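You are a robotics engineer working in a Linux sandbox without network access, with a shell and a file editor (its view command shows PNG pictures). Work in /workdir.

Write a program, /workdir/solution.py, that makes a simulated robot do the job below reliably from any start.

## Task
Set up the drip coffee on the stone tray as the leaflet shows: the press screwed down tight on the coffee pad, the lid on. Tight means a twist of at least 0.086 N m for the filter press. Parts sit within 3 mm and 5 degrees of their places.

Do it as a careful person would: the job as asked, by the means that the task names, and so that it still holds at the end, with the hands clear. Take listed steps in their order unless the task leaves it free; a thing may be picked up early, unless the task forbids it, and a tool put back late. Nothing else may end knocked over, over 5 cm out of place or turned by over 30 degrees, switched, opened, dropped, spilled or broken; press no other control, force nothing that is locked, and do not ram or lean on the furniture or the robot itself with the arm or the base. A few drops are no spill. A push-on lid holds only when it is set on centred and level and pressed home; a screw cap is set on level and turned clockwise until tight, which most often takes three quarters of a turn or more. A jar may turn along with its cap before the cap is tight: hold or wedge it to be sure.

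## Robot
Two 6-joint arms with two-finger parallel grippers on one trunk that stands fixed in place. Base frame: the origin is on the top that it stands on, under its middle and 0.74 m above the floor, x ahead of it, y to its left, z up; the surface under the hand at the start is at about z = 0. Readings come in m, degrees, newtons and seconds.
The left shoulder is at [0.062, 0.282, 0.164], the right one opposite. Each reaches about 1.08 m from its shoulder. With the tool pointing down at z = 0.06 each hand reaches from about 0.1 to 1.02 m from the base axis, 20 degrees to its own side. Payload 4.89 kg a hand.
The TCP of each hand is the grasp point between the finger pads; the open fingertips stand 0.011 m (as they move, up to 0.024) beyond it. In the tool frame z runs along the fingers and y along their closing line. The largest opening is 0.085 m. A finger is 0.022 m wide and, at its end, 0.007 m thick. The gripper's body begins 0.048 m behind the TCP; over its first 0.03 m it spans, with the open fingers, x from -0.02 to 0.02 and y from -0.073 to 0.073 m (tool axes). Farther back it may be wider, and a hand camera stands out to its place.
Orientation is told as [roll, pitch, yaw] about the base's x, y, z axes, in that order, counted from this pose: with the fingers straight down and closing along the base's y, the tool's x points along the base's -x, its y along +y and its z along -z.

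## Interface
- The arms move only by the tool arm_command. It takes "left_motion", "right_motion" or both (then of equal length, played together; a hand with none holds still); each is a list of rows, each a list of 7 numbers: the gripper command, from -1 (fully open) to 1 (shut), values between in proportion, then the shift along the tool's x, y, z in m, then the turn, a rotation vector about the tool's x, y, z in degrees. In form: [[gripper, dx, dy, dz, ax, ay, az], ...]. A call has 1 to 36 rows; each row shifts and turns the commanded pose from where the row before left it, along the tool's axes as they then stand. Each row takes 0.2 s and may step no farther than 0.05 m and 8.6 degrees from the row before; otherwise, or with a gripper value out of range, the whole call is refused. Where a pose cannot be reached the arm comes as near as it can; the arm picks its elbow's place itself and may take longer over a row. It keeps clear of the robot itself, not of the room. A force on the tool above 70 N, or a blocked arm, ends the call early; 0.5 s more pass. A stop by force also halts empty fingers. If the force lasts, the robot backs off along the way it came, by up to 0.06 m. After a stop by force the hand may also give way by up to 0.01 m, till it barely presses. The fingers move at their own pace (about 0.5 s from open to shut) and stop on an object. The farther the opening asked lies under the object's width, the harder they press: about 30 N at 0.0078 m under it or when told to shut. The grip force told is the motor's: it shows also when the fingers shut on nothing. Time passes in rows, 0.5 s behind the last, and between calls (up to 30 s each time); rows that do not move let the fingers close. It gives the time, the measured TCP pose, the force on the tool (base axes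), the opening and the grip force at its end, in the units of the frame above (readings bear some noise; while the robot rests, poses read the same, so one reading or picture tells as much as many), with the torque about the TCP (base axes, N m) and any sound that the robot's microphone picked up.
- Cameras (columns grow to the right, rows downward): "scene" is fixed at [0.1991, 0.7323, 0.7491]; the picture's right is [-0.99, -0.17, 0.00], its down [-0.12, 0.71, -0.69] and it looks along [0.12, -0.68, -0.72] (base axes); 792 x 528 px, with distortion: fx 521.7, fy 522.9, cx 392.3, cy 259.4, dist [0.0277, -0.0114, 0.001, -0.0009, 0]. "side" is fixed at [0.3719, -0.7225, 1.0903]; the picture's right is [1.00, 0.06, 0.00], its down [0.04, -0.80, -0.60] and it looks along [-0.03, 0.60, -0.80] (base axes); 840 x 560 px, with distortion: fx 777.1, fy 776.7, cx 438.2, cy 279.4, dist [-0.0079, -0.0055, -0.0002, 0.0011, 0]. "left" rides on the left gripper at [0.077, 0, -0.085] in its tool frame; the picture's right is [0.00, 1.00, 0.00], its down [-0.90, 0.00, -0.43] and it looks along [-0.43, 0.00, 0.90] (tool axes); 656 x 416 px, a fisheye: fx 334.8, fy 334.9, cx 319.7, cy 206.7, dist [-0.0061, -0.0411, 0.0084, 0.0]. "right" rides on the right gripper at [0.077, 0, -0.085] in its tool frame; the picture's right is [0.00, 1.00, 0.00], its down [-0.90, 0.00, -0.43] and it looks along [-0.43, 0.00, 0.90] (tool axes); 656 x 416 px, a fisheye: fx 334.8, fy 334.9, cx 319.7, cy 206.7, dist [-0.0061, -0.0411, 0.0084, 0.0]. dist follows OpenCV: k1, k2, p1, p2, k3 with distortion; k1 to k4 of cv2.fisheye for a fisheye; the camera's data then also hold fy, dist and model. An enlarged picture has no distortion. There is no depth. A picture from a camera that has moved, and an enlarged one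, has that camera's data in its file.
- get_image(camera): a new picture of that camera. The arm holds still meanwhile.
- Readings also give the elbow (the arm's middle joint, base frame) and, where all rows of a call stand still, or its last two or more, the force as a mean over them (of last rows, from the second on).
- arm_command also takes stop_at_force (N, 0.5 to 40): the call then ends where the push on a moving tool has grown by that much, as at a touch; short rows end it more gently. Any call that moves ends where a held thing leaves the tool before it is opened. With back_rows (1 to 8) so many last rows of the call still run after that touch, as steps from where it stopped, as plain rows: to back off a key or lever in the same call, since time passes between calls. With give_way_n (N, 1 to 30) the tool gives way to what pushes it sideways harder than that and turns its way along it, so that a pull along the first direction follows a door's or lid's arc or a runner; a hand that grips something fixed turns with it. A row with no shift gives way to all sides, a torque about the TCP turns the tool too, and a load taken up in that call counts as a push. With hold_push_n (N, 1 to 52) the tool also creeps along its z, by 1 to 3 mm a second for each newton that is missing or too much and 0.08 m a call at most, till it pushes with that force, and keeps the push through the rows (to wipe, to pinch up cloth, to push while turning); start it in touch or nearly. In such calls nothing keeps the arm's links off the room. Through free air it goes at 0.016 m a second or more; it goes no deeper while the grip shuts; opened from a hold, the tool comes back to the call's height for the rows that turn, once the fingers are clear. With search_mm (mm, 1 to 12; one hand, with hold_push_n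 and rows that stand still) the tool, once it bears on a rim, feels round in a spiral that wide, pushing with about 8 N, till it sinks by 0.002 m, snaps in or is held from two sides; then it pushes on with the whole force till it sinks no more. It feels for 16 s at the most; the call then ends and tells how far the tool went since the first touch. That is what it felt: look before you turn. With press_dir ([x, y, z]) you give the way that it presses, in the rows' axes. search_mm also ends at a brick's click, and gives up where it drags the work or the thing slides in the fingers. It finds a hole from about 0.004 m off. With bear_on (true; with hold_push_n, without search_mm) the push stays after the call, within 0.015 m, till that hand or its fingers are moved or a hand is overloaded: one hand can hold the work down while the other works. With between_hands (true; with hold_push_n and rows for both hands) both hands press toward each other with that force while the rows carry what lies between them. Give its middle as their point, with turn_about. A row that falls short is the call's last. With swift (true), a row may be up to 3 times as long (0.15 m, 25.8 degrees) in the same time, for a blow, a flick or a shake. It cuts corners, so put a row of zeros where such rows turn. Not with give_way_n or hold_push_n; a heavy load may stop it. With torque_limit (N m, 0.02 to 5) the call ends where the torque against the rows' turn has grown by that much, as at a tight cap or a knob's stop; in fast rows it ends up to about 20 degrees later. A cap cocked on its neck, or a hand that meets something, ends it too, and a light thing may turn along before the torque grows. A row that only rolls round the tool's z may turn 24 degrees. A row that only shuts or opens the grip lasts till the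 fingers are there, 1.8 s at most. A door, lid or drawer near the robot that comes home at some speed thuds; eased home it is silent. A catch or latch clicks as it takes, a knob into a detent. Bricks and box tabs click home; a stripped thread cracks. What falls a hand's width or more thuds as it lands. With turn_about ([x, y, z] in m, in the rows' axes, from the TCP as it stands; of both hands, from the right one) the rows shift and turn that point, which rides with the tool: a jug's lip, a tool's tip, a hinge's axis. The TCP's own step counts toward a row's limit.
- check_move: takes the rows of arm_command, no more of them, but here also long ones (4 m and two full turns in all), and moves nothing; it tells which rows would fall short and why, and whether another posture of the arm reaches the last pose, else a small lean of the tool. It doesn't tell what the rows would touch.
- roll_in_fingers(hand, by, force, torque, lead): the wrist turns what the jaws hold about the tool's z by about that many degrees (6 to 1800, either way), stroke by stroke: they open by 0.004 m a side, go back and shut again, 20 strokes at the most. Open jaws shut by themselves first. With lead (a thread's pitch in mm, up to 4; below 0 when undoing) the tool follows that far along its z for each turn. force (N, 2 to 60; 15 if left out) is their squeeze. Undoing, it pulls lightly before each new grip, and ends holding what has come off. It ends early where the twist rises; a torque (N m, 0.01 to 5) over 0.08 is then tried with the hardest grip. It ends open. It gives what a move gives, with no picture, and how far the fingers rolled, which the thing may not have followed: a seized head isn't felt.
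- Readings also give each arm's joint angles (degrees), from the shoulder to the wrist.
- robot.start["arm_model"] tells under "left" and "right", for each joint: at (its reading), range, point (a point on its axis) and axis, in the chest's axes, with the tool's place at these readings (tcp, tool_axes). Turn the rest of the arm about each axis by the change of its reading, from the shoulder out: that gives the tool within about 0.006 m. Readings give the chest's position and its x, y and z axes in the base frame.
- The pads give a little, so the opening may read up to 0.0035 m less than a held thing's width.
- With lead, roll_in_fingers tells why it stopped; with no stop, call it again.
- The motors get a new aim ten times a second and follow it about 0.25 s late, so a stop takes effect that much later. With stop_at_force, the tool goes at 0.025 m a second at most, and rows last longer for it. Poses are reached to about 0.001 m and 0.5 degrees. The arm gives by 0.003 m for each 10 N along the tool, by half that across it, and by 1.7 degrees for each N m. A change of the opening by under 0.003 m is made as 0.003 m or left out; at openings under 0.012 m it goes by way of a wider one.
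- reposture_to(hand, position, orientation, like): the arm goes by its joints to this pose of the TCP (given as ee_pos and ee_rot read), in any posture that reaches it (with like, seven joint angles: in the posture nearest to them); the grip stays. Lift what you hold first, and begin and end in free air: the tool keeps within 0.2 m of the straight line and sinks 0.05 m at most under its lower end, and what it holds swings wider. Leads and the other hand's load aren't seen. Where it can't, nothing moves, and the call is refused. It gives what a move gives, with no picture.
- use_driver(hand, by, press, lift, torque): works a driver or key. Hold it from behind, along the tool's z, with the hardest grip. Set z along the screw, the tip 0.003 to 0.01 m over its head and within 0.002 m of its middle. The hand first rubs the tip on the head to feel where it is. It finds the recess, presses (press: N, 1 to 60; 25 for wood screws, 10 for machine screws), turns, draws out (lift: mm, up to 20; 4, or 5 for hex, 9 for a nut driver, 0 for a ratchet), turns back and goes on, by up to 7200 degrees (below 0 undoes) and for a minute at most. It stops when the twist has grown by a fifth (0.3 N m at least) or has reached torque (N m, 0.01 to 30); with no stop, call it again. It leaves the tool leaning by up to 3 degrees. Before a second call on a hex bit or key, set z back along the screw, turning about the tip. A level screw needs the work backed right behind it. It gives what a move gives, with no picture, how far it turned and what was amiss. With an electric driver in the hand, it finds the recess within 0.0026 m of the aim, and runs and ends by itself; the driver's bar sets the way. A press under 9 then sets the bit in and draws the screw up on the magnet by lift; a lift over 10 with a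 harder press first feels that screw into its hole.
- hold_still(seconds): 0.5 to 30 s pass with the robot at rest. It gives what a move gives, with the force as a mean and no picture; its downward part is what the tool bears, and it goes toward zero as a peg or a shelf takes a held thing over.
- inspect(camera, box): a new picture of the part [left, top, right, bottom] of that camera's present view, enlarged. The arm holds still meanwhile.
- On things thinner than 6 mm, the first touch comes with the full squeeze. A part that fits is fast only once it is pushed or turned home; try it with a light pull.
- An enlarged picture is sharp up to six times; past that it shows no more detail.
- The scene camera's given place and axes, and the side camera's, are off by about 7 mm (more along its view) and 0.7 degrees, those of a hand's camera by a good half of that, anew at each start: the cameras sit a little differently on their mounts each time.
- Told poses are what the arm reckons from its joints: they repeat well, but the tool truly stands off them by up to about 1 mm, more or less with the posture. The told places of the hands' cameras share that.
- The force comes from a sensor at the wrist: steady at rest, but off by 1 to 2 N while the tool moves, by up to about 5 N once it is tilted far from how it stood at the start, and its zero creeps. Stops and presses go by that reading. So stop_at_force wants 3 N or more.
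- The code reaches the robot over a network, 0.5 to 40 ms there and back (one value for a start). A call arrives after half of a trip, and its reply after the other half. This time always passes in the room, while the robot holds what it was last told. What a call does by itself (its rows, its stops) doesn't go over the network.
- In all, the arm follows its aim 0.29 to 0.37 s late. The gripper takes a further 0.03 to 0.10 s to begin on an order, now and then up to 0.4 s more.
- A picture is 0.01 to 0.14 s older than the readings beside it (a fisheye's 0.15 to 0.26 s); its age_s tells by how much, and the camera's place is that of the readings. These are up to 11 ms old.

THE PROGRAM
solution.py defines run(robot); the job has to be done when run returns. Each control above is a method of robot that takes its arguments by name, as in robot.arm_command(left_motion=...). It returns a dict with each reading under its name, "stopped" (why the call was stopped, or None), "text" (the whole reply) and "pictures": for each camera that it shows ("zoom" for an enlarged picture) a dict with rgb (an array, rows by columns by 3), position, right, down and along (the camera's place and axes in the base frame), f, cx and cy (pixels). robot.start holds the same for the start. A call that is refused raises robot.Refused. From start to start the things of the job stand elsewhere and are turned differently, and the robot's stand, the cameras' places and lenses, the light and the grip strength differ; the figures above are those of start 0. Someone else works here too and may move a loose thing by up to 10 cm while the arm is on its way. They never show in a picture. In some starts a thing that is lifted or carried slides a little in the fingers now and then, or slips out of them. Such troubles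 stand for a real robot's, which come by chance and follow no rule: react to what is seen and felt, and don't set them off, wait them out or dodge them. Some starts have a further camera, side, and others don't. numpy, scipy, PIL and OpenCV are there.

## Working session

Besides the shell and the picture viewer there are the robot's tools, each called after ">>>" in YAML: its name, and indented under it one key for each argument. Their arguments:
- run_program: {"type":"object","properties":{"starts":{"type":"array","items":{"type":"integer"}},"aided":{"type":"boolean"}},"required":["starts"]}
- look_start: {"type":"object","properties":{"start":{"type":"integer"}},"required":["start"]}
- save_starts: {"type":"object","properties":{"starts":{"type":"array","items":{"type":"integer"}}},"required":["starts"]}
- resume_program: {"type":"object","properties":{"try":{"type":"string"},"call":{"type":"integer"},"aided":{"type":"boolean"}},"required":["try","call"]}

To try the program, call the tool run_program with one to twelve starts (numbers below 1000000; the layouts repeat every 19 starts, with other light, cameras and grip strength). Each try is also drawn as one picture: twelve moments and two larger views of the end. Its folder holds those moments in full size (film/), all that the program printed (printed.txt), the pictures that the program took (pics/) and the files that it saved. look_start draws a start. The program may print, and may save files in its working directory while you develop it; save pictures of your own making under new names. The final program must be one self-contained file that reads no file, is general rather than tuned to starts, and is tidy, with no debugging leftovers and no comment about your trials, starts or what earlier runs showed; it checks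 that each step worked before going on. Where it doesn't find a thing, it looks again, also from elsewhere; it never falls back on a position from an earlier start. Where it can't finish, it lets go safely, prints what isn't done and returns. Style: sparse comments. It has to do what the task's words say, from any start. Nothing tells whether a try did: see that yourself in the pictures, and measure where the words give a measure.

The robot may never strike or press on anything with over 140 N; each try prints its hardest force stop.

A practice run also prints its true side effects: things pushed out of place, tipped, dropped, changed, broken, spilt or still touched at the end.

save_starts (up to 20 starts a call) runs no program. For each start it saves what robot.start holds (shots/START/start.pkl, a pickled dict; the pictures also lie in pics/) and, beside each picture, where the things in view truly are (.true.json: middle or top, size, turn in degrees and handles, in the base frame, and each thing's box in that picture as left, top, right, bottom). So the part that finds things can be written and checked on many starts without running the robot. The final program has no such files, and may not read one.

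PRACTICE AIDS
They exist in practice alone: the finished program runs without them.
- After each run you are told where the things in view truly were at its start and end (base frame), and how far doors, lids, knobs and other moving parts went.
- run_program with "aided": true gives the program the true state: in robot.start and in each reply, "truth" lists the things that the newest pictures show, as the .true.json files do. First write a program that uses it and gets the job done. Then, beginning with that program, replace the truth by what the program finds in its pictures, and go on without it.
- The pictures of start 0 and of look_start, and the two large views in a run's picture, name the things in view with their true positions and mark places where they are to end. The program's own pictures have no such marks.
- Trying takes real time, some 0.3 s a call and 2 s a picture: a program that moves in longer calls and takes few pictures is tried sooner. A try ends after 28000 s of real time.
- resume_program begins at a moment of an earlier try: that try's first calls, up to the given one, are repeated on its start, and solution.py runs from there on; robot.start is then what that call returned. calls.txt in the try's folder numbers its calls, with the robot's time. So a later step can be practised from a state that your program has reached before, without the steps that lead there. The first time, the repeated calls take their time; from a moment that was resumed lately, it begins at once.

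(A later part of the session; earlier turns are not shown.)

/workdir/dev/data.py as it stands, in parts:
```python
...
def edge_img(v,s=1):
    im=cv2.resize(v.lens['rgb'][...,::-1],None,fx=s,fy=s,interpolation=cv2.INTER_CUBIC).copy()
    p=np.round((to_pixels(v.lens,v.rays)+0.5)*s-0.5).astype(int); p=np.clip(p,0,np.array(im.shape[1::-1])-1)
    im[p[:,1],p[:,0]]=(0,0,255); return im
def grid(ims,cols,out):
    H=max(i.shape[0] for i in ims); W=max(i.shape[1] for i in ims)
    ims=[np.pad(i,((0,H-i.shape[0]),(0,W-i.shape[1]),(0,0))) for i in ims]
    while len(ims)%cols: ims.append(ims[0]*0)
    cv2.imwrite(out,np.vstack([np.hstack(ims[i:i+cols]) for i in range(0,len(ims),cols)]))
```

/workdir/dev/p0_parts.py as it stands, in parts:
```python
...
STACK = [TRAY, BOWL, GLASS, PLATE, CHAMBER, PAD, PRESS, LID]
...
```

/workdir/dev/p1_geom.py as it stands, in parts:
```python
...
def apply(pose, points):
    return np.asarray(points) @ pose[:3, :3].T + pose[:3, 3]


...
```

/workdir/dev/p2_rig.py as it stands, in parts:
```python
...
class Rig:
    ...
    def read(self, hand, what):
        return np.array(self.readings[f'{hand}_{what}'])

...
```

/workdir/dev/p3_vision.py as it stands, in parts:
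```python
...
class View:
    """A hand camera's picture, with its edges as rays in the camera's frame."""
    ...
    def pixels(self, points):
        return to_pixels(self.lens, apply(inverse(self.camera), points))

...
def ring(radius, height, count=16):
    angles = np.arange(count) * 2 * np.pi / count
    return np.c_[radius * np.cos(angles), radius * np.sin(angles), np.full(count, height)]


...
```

View /workdir/runs/014_start19/film.png

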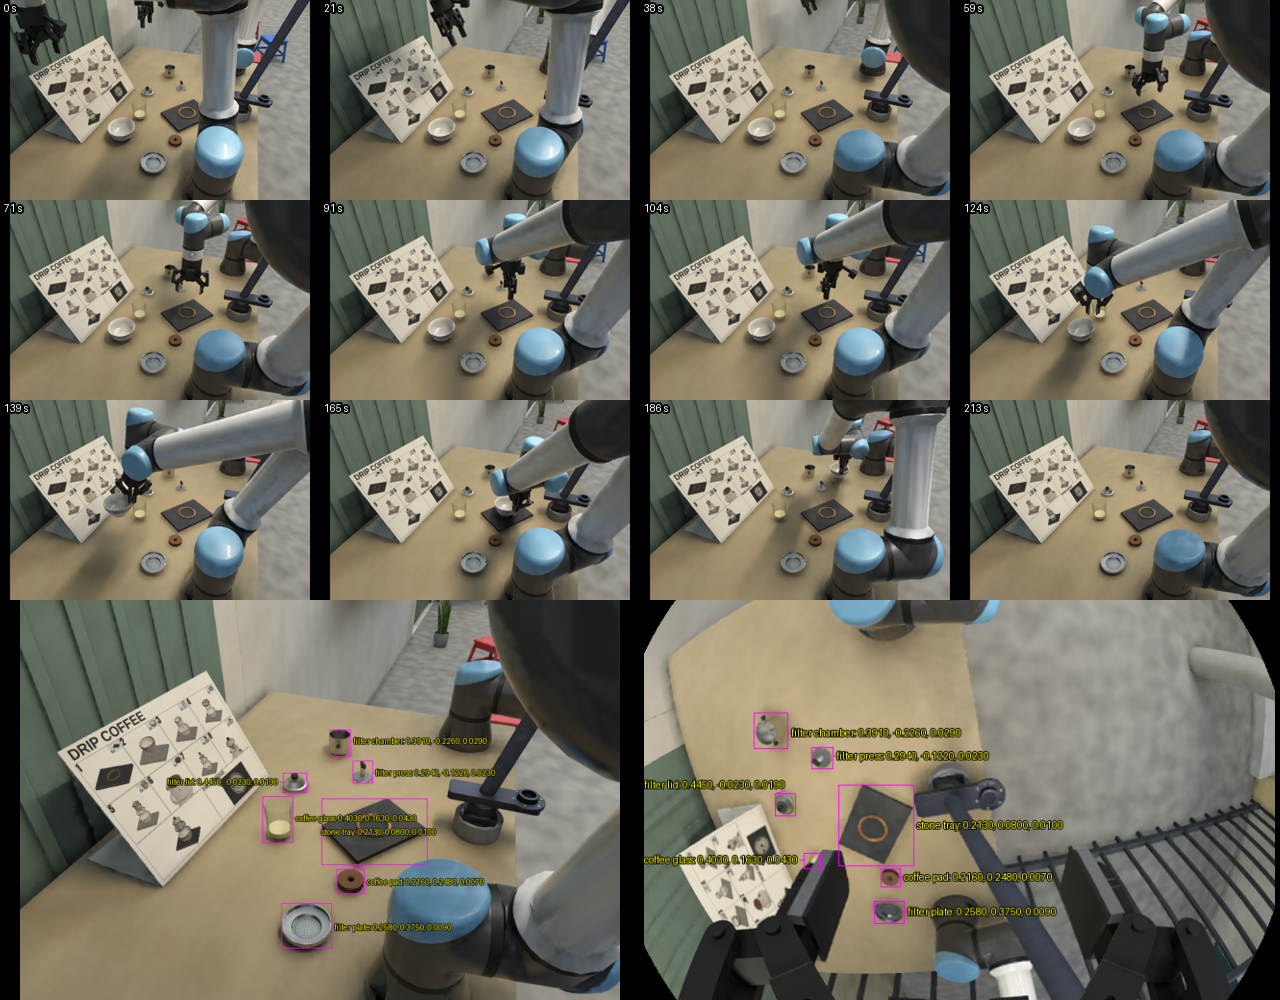

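```bash
cd /workdir && cat >> dev/data.py <<'E'
import pickle
PART={p.name:p for p in STACK}
def rec_view(run,d):
    f=glob.glob(f"{run}/pics/{d['pic']:03d}_*.png")[0]
    v=View(dict(d['lens'],rgb=cv2.imread(f)[...,::-1].copy()),d['tool'],d['mount'],d['seat']); v.pic=d['pic']; return v
def recs(run): return pickle.load(open(run+'/rec.pkl','rb'))
def overlay(v,part,poses,edges=True,label=''):
    im=edge_img(v) if edges else v.lens['rgb'][...,::-1].copy()
    for pose,col in zip(poses,[(0,255,0),(255,0,0),(0,255,255)]):
        if pose is None: continue
        for c in part.circles:
            for q in v.pixels(apply(pose,ring(*c,72))): cv2.circle(im,tuple(int(x) for x in np.round(q*8)),9,col,-1,cv2.LINE_AA,3)
        if len(part.dark):
            for q in v.pixels(apply(pose,part.dark)): cv2.circle(im,tuple(int(x) for x in np.round(q*8)),14,col,-1,cv2.LINE_AA,3)
    cv2.putText(im,label,(5,18),0,0.6,(255,0,255),2); return im
E
cat > dev/show.py <<'E'
exec(open('/workdir/dev/data.py').read())
# show.py run pic pic ... [-e]
run=glob.glob(f'/workdir/runs/{sys.argv[1]}*')[0]; want=[int(a) for a in sys.argv[2:] if a.isdigit()]
ims=[overlay(rec_view(run,r['view']),PART[r['part']],[r['pose']],'-e' in sys.argv,f"{r['view']['pic']} {r['kind']} {r['part']}") for r in recs(run) if 'view' in r and r['view']['pic'] in want]
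grid(ims,min(3,len(ims)),'/workdir/v/a.png')
E
python3 dev/show.py 014 93 98 104 113 135 138 -e
```

```text
Traceback (most recent call last):
  File "/workdir/dev/show.py", line 4, in <module>
    ims=[overlay(rec_view(run,r['view']),PART[r['part']],[r['pose']],'-e' in sys.argv,f"{r['view']['pic']} {r['kind']} {r['part']}") for r in recs(run) if 'view' in r and r['view']['pic'] in want]
                 ~~~~~~~~^^^^^^^^^^^^^^^
  File "<string>", line 27, in rec_view
IndexError: list index out of range
```

View /workdir/v/a.png

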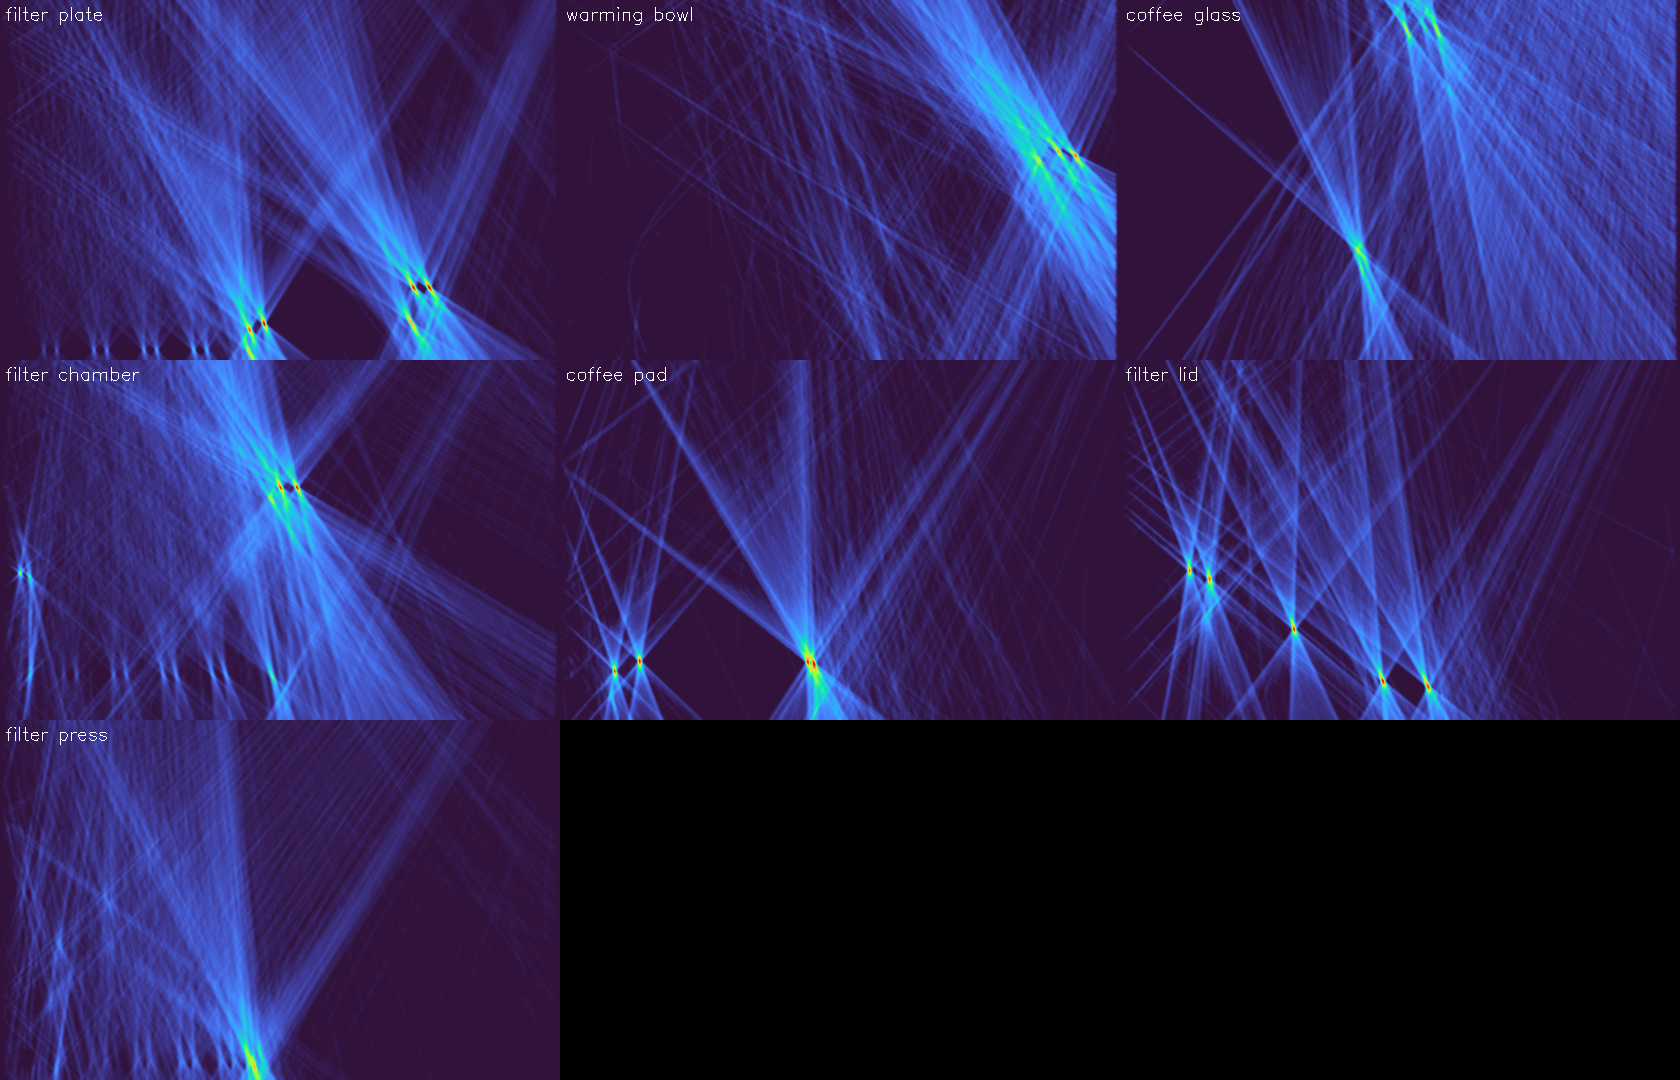

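```bash
cd /workdir && ls runs/014_start19/pics | grep png | xargs; grep -n -E "inspect|get_image" runs/014_start19/calls.txt | cut -d: -f2 | cut -d' ' -f1 | xargs
```

```text
000_left.png 000_right.png 000_scene.png 000_side.png 009_left.png 014_left.png 018_left.png 023_left.png 030_right.png 035_right.png 039_right.png 044_right.png 050_zoom.png 055_zoom.png 059_zoom.png 064_zoom.png 068_zoom.png 073_zoom.png 081_zoom.png 085_zoom.png 090_zoom.png 095_zoom.png 099_zoom.png 104_zoom.png 110_zoom.png 116_zoom.png 123_zoom.png 130_zoom.png 134_zoom.png 137_zoom.png 143_zoom.png 148_zoom.png 159_zoom.png 162_zoom.png 168_zoom.png 171_zoom.png
8 12 16 20 26 30 34 38 42 46 50 54 58 62 68 72 76 80 84 88 93 98 104 110 113 116 121 126 135 138 143 146
```

```bash
cd /workdir && ls . dev runs | head -80 && wc -l dev/*.py && cat dev/p1_geom.py dev/p0_parts.py
```

```text
.:
dev
mont.py
pics
runs
shots
solution.py
start0
tools_show.py
v

dev:
aided_common.py
build.sh
collect_main.py
data.py
debug.py
kin.py
lib0.py
p0_parts.py
p1_geom.py
p2_rig.py
p3_vision.py
p4_job.py
show.py

runs:
002_start18
003_start18
004_start18
005_start18
006_start8
007_start3
008_start3
009_start3
010_start18
011_start3
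012_start18
013_start100
013_start111
014_start19
   33 dev/aided_common.py
   57 dev/collect_main.py
   38 dev/data.py
   77 dev/debug.py
   34 dev/kin.py
   51 dev/lib0.py
   46 dev/p0_parts.py
  180 dev/p1_geom.py
  268 dev/p2_rig.py
  271 dev/p3_vision.py
  472 dev/p4_job.py
    5 dev/show.py
 1532 total
"""Sets up the drip coffee: bowl, glass, plate, chamber, pad, press (screwed tight), lid."""
from dataclasses import dataclass
from itertools import count, islice, product

import cv2
import numpy as np
from scipy.optimize import least_squares
from scipy.ndimage import gaussian_filter1d, map_coordinates
from scipy.spatial.transform import Rotation

MM = 0.001


# ---------------------------------------------------------------- frames

def frame(rotation=None, position=(0, 0, 0)):
    out = np.eye(4)
    if rotation is not None:
        out[:3, :3] = rotation
    out[:3, 3] = position
    return out


def shift(x=0, y=0, z=0):
    return frame(position=(x, y, z))


def turn(x=0, y=0, z=0):
    return frame(Rotation.from_rotvec([x, y, z], degrees=True).as_matrix())


def apply(pose, points):
    return np.asarray(points) @ pose[:3, :3].T + pose[:3, 3]


def inverse(pose):
    return frame(pose[:3, :3].T, -pose[:3, :3].T @ pose[:3, 3])


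def step_between(a, b):
    """Shift and rotation vector (degrees) from pose a to pose b, in a's axes."""
    d = inverse(a) @ b
    return np.r_[d[:3, 3], Rotation.from_matrix(d[:3, :3]).as_rotvec(degrees=True)]


def stepped(pose, step):
    return pose @ shift(*step[:3]) @ turn(*step[3:])


def blend(a, b, t):
    return stepped(a, step_between(a, b) * t)


def upright(x, y, z=0.0, yaw=0.0):
    return shift(x, y, z) @ turn(z=yaw)


def raised(pose, height):
    return shift(z=max(0, height - pose[2, 3])) @ pose


def yaw_of(pose):
    return np.degrees(np.arctan2(pose[1, 0], pose[0, 0]))


def tilt_of(pose):
    return np.degrees(np.arccos(np.clip(pose[2, 2], -1, 1)))


def apart(a, b):
    return float(np.hypot(*(a[:2, 3] - b[:2, 3])))


def wrap(angle, period=360):
    return (angle + period / 2) % period - period / 2


# ---------------------------------------------------------------- the robot's build

SIDE = {'left': 1, 'right': -1}
OTHER = {'left': 'right', 'right': 'left'}
DOWN = frame(np.diag([-1.0, 1.0, -1.0]))
SHOULDER = np.array([0.06, 0.42, 0.164])
UPPER_ARM, FOREARM, ASIDE, WRIST, TOOL = 0.425, 0.392, 0.1335, 0.1, 0.242
JOINT_LOW = np.array([-120, -85, 12, -60, 10, -170.0])
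JOINT_HIGH = np.array([150, 105, 160, 265, 165, 170.0])
PARKED = np.array([80, -22, 62, 40, 90, 0.0])
DRAWN_IN = np.array([[0, -15, 85, 70, 90, 0.0], [40, -25, 85, 60, 90, 0.0]])
OPEN = 0.085
CAMERA_AT = np.array([0.077, 0, -0.085])
CAMERA_SLANT = 25.5
BASES = np.array([[0.06, y, z, 0.078] for y in (0.42, -0.42) for z in (0.05, 0.164)])
MAST = np.array([[0, 0, 0.02, 0.048], *([x, 0, 0.097, 0.027] for x in np.arange(-0.115, 0.05, 0.02)),
                 *([-0.244 * z, 0, 0.11 + z, 0.027] for z in np.arange(0, 0.9, 0.03)), [-0.19, 0, 1.02, 0.1]])


def fingertip(opening):
    """How far the fingertips stand beyond the TCP."""
    return float(np.interp(opening, [0, 0.02, 0.04, 0.055, 0.07, 0.085],
                           [0.024, 0.0243, 0.0225, 0.0201, 0.0163, 0.011]))


def joints_for(hand, pose):
    """Joint angles of the elbow-up posture, or None. The right arm mirrors the left."""
    mirror = np.array([1, SIDE[hand], 1.0])
    x, z = pose[:3, 0] * mirror, pose[:3, 2] * mirror
    wrist = pose[:3, 3] * mirror - TOOL * z - SHOULDER
    radius = np.hypot(wrist[0], wrist[1])
    if radius <= ASIDE:
        return None
    heading = np.arctan2(wrist[1], wrist[0]) + np.arcsin(ASIDE / radius)
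    ahead = np.array([np.cos(heading), np.sin(heading), 0])
    inward = np.array([ahead[1], -ahead[0], 0])
    axis = np.cross(inward, z)
    axis /= np.linalg.norm(axis) + 1e-12
    end = wrist - WRIST * axis
    out, up = end @ ahead, end[2]
    bend = (out ** 2 + up ** 2 - UPPER_ARM ** 2 - FOREARM ** 2) / (2 * UPPER_ARM * FOREARM)
    if abs(bend) >= 1:
        return None
    elbow = np.arccos(bend)
    lean = np.arctan2(out, up) - np.arctan2(FOREARM * np.sin(elbow), UPPER_ARM + FOREARM * bend)
    return np.degrees([-heading, lean, elbow, lean + elbow + np.arctan2(axis[2], axis @ ahead),
                       np.arccos(np.clip(z @ inward, -1, 1)),
                       np.arctan2(np.cross(axis, x) @ z, -axis @ x)])


def posture(hand, joints):
    """The tool's pose, and balls (x, y, z, radius) that cover the arm's links."""
    mirror = np.array([1, SIDE[hand], 1.0])
    base, lean, elbow, pitch, swing, roll = np.radians(joints)
    ahead = np.array([np.cos(base), -np.sin(base), 0])
    inward, up = np.array([ahead[1], -ahead[0], 0]), np.array([0, 0, 1.0])
    upper = UPPER_ARM * (np.sin(lean) * ahead + np.cos(lean) * up)
    fore = FOREARM * (np.sin(lean + elbow) * ahead + np.cos(lean + elbow) * up)
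    axis = np.cos(pitch - lean - elbow) * ahead + np.sin(pitch - lean - elbow) * up
    z = np.cos(swing) * inward + np.sin(swing) * np.cross(axis, inward)
    x = -np.cos(roll) * axis + np.sin(roll) * np.cross(z, axis)
    end = SHOULDER + upper + fore
    wrist = end + ASIDE * inward + WRIST * axis
    balls = [[*(SHOULDER + 0.138 * inward + t * upper), 0.06 if 0 < t < 1 else 0.072] for t in np.linspace(0, 1, 7)]
    balls += [[*(SHOULDER + upper + t * fore), 0.066 - 0.016 * t] for t in np.linspace(0, 1, 7)]
    balls += [[*(end + t * inward), 0.048] for t in (-0.02, 0.07)]
    balls += [[*(wrist + t * axis), 0.048] for t in (-0.12, -0.06, 0)]
    balls += [[*(wrist - 0.02 * z), 0.048]]
    x, z = x * mirror, z * mirror
    pose = frame(np.stack([x, np.cross(z, x), z], 1), wrist * mirror + TOOL * z)
    return pose, np.array(balls) * [*mirror, 1]


def hand_balls(opening):
    """Balls that cover the hand, in the tool's frame. The first eight are the fingers."""
    tip, half = fingertip(opening), opening / 2
    balls = [[x, s * (half + 0.007), tip - back, 0.009]
             for s in (1, -1) for x in (0.005, -0.005) for back in (0.007, 0.022)]
    for s in (1, -1):
        balls += [[0, s * (0.018 + 0.9 * half), tip - 0.047, 0.02], [0, s * 0.055, -0.072, 0.023]]
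    balls += [[0, 0, -0.08, 0.033], [0, 0, -0.125, 0.042], [0, 0, -0.18, 0.042],
              [0.082, 0, -0.101, 0.023], [0.05, 0, -0.115, 0.012], [-0.043, 0, -0.103, 0.026]]
    return np.array(balls)


def looking_at(point, yaw, pitch, distance, slant=CAMERA_SLANT):
    """A tool pose whose camera sees the point from that distance, slant degrees off the tool's axis."""
    sight = turn(y=-slant)[:3, 2]
    return shift(*point) @ turn(z=yaw) @ DOWN @ turn(y=pitch) @ shift(*-(CAMERA_AT + distance * sight))


def moved_balls(pose, balls):
    return np.c_[apply(pose, balls[:, :3]), balls[:, 3]]


def arm_balls(hand, pose, opening):
    return np.r_[moved_balls(pose, hand_balls(opening)), posture(hand, joints_for(hand, pose))[1]]


def ball_gap(a, b):
    return float((np.linalg.norm(a[:, None, :3] - b[:, :3], axis=2) - a[:, 3:] - b[:, 3]).min())


# ---------------------------------------------------------------- the parts, in millimetres

@dataclass(eq=False)
class Part:
    name: str
    seat: float  # height of its foot in the finished stack
    radius: float
    height: float
    circles: list  # (radius, height) of the edges seen from above
    patch: tuple  # (radius, height) where its colour is read
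    tint: tuple  # brightness, redness and blueness there, against the table's
    pinch: tuple = (0, 0)  # the fingertips' distance from the axis, and their height
    jaws: tuple = (0, 0, 0, 0)  # opening: coming, asked for, holding, letting go
    roll: float = 0
    dark: tuple = ()  # points within the dark features that show how it is turned

    def __post_init__(self):
        for field in ('seat', 'radius', 'height', 'circles', 'patch', 'pinch', 'jaws', 'dark'):
            setattr(self, field, np.multiply(getattr(self, field), MM))


def mirrored(*points):
    return [(a * x, b * y, z) for x, y, z in points for a in (1, -1) for b in (1, -1)]


TRAY = Part('tray', 0, 38, 20, [(37.8, 20), (33, 20)], (50, 14), (-0.7, -0.09, 0.21),
            dark=mirrored((93, 66, 14), (93, 56, 14), (83, 66, 14), (73, 66, 14)))
BOWL = Part('bowl', 14, 52, 50, [(51.5, 50.5), (49.8, 51)], (30, 50), (0.16, -0.08, 0.16),
            (46.8, 34), (25, 0, 4, 20), roll=9)
GLASS = Part('glass', 25, 32, 85, [(31.5, 84.5), (28.5, 84.5), (23.8, 27)], (12, 27), (0.25, -0.05, 0),
             (0, 59.5), (82, 56, 62, 80))
PLATE = Part('plate', 103, 43, 18, [(42.9, 18), (41.3, 18), (26.4, 9), (24.9, 7.5)], (33, 9), (0.1, -0.1, 0.22),
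             (42, 10.5), (20, 0, 3.5, 16))
CHAMBER = Part('chamber', 105, 30, 58, [(29.7, 58), (28, 58)], (20, 58), (-0.6, -0.09, 0.15),
               (0, 34), (80, 54, 59, 76), dark=mirrored((35, 4.3, 38), (37, 4.8, 38), (39, 5, 38)))
PAD = Part('pad', 115, 25.5, 14, [(25.4, 13.8), (7.9, 14.3), (5.4, 12)], (17, 14), (-0.52, 0.22, -0.08),
           (0, 7.2), (72, 47, 50.7, 62))
PRESS = Part('press', 132, 25.5, 45, [(25.4, 3)], (2, 40), (-0.9, -0.06, 0.13),
             (0, 33.5), (30, 0, 6.7, 20), dark=mirrored((11, 2.5, 44), (11, 2.5, 34), (8, 2.5, 44)))
LID = Part('lid', 157, 31, 37, [(30.8, 8.2), (26.3, 9.5), (17.4, 22.5), (8.9, 35.2)], (3, 35), (-0.7, -0.09, 0.2),
           (0, 26), (40, 0, 17.5, 34))
STACK = [TRAY, BOWL, GLASS, PLATE, CHAMBER, PAD, PRESS, LID]
TRAY_SIZE = np.array([0.19, 0.136, 0.014])
LEAFLET_SIZE = np.array([0.193, 0.42, 0.265])
```

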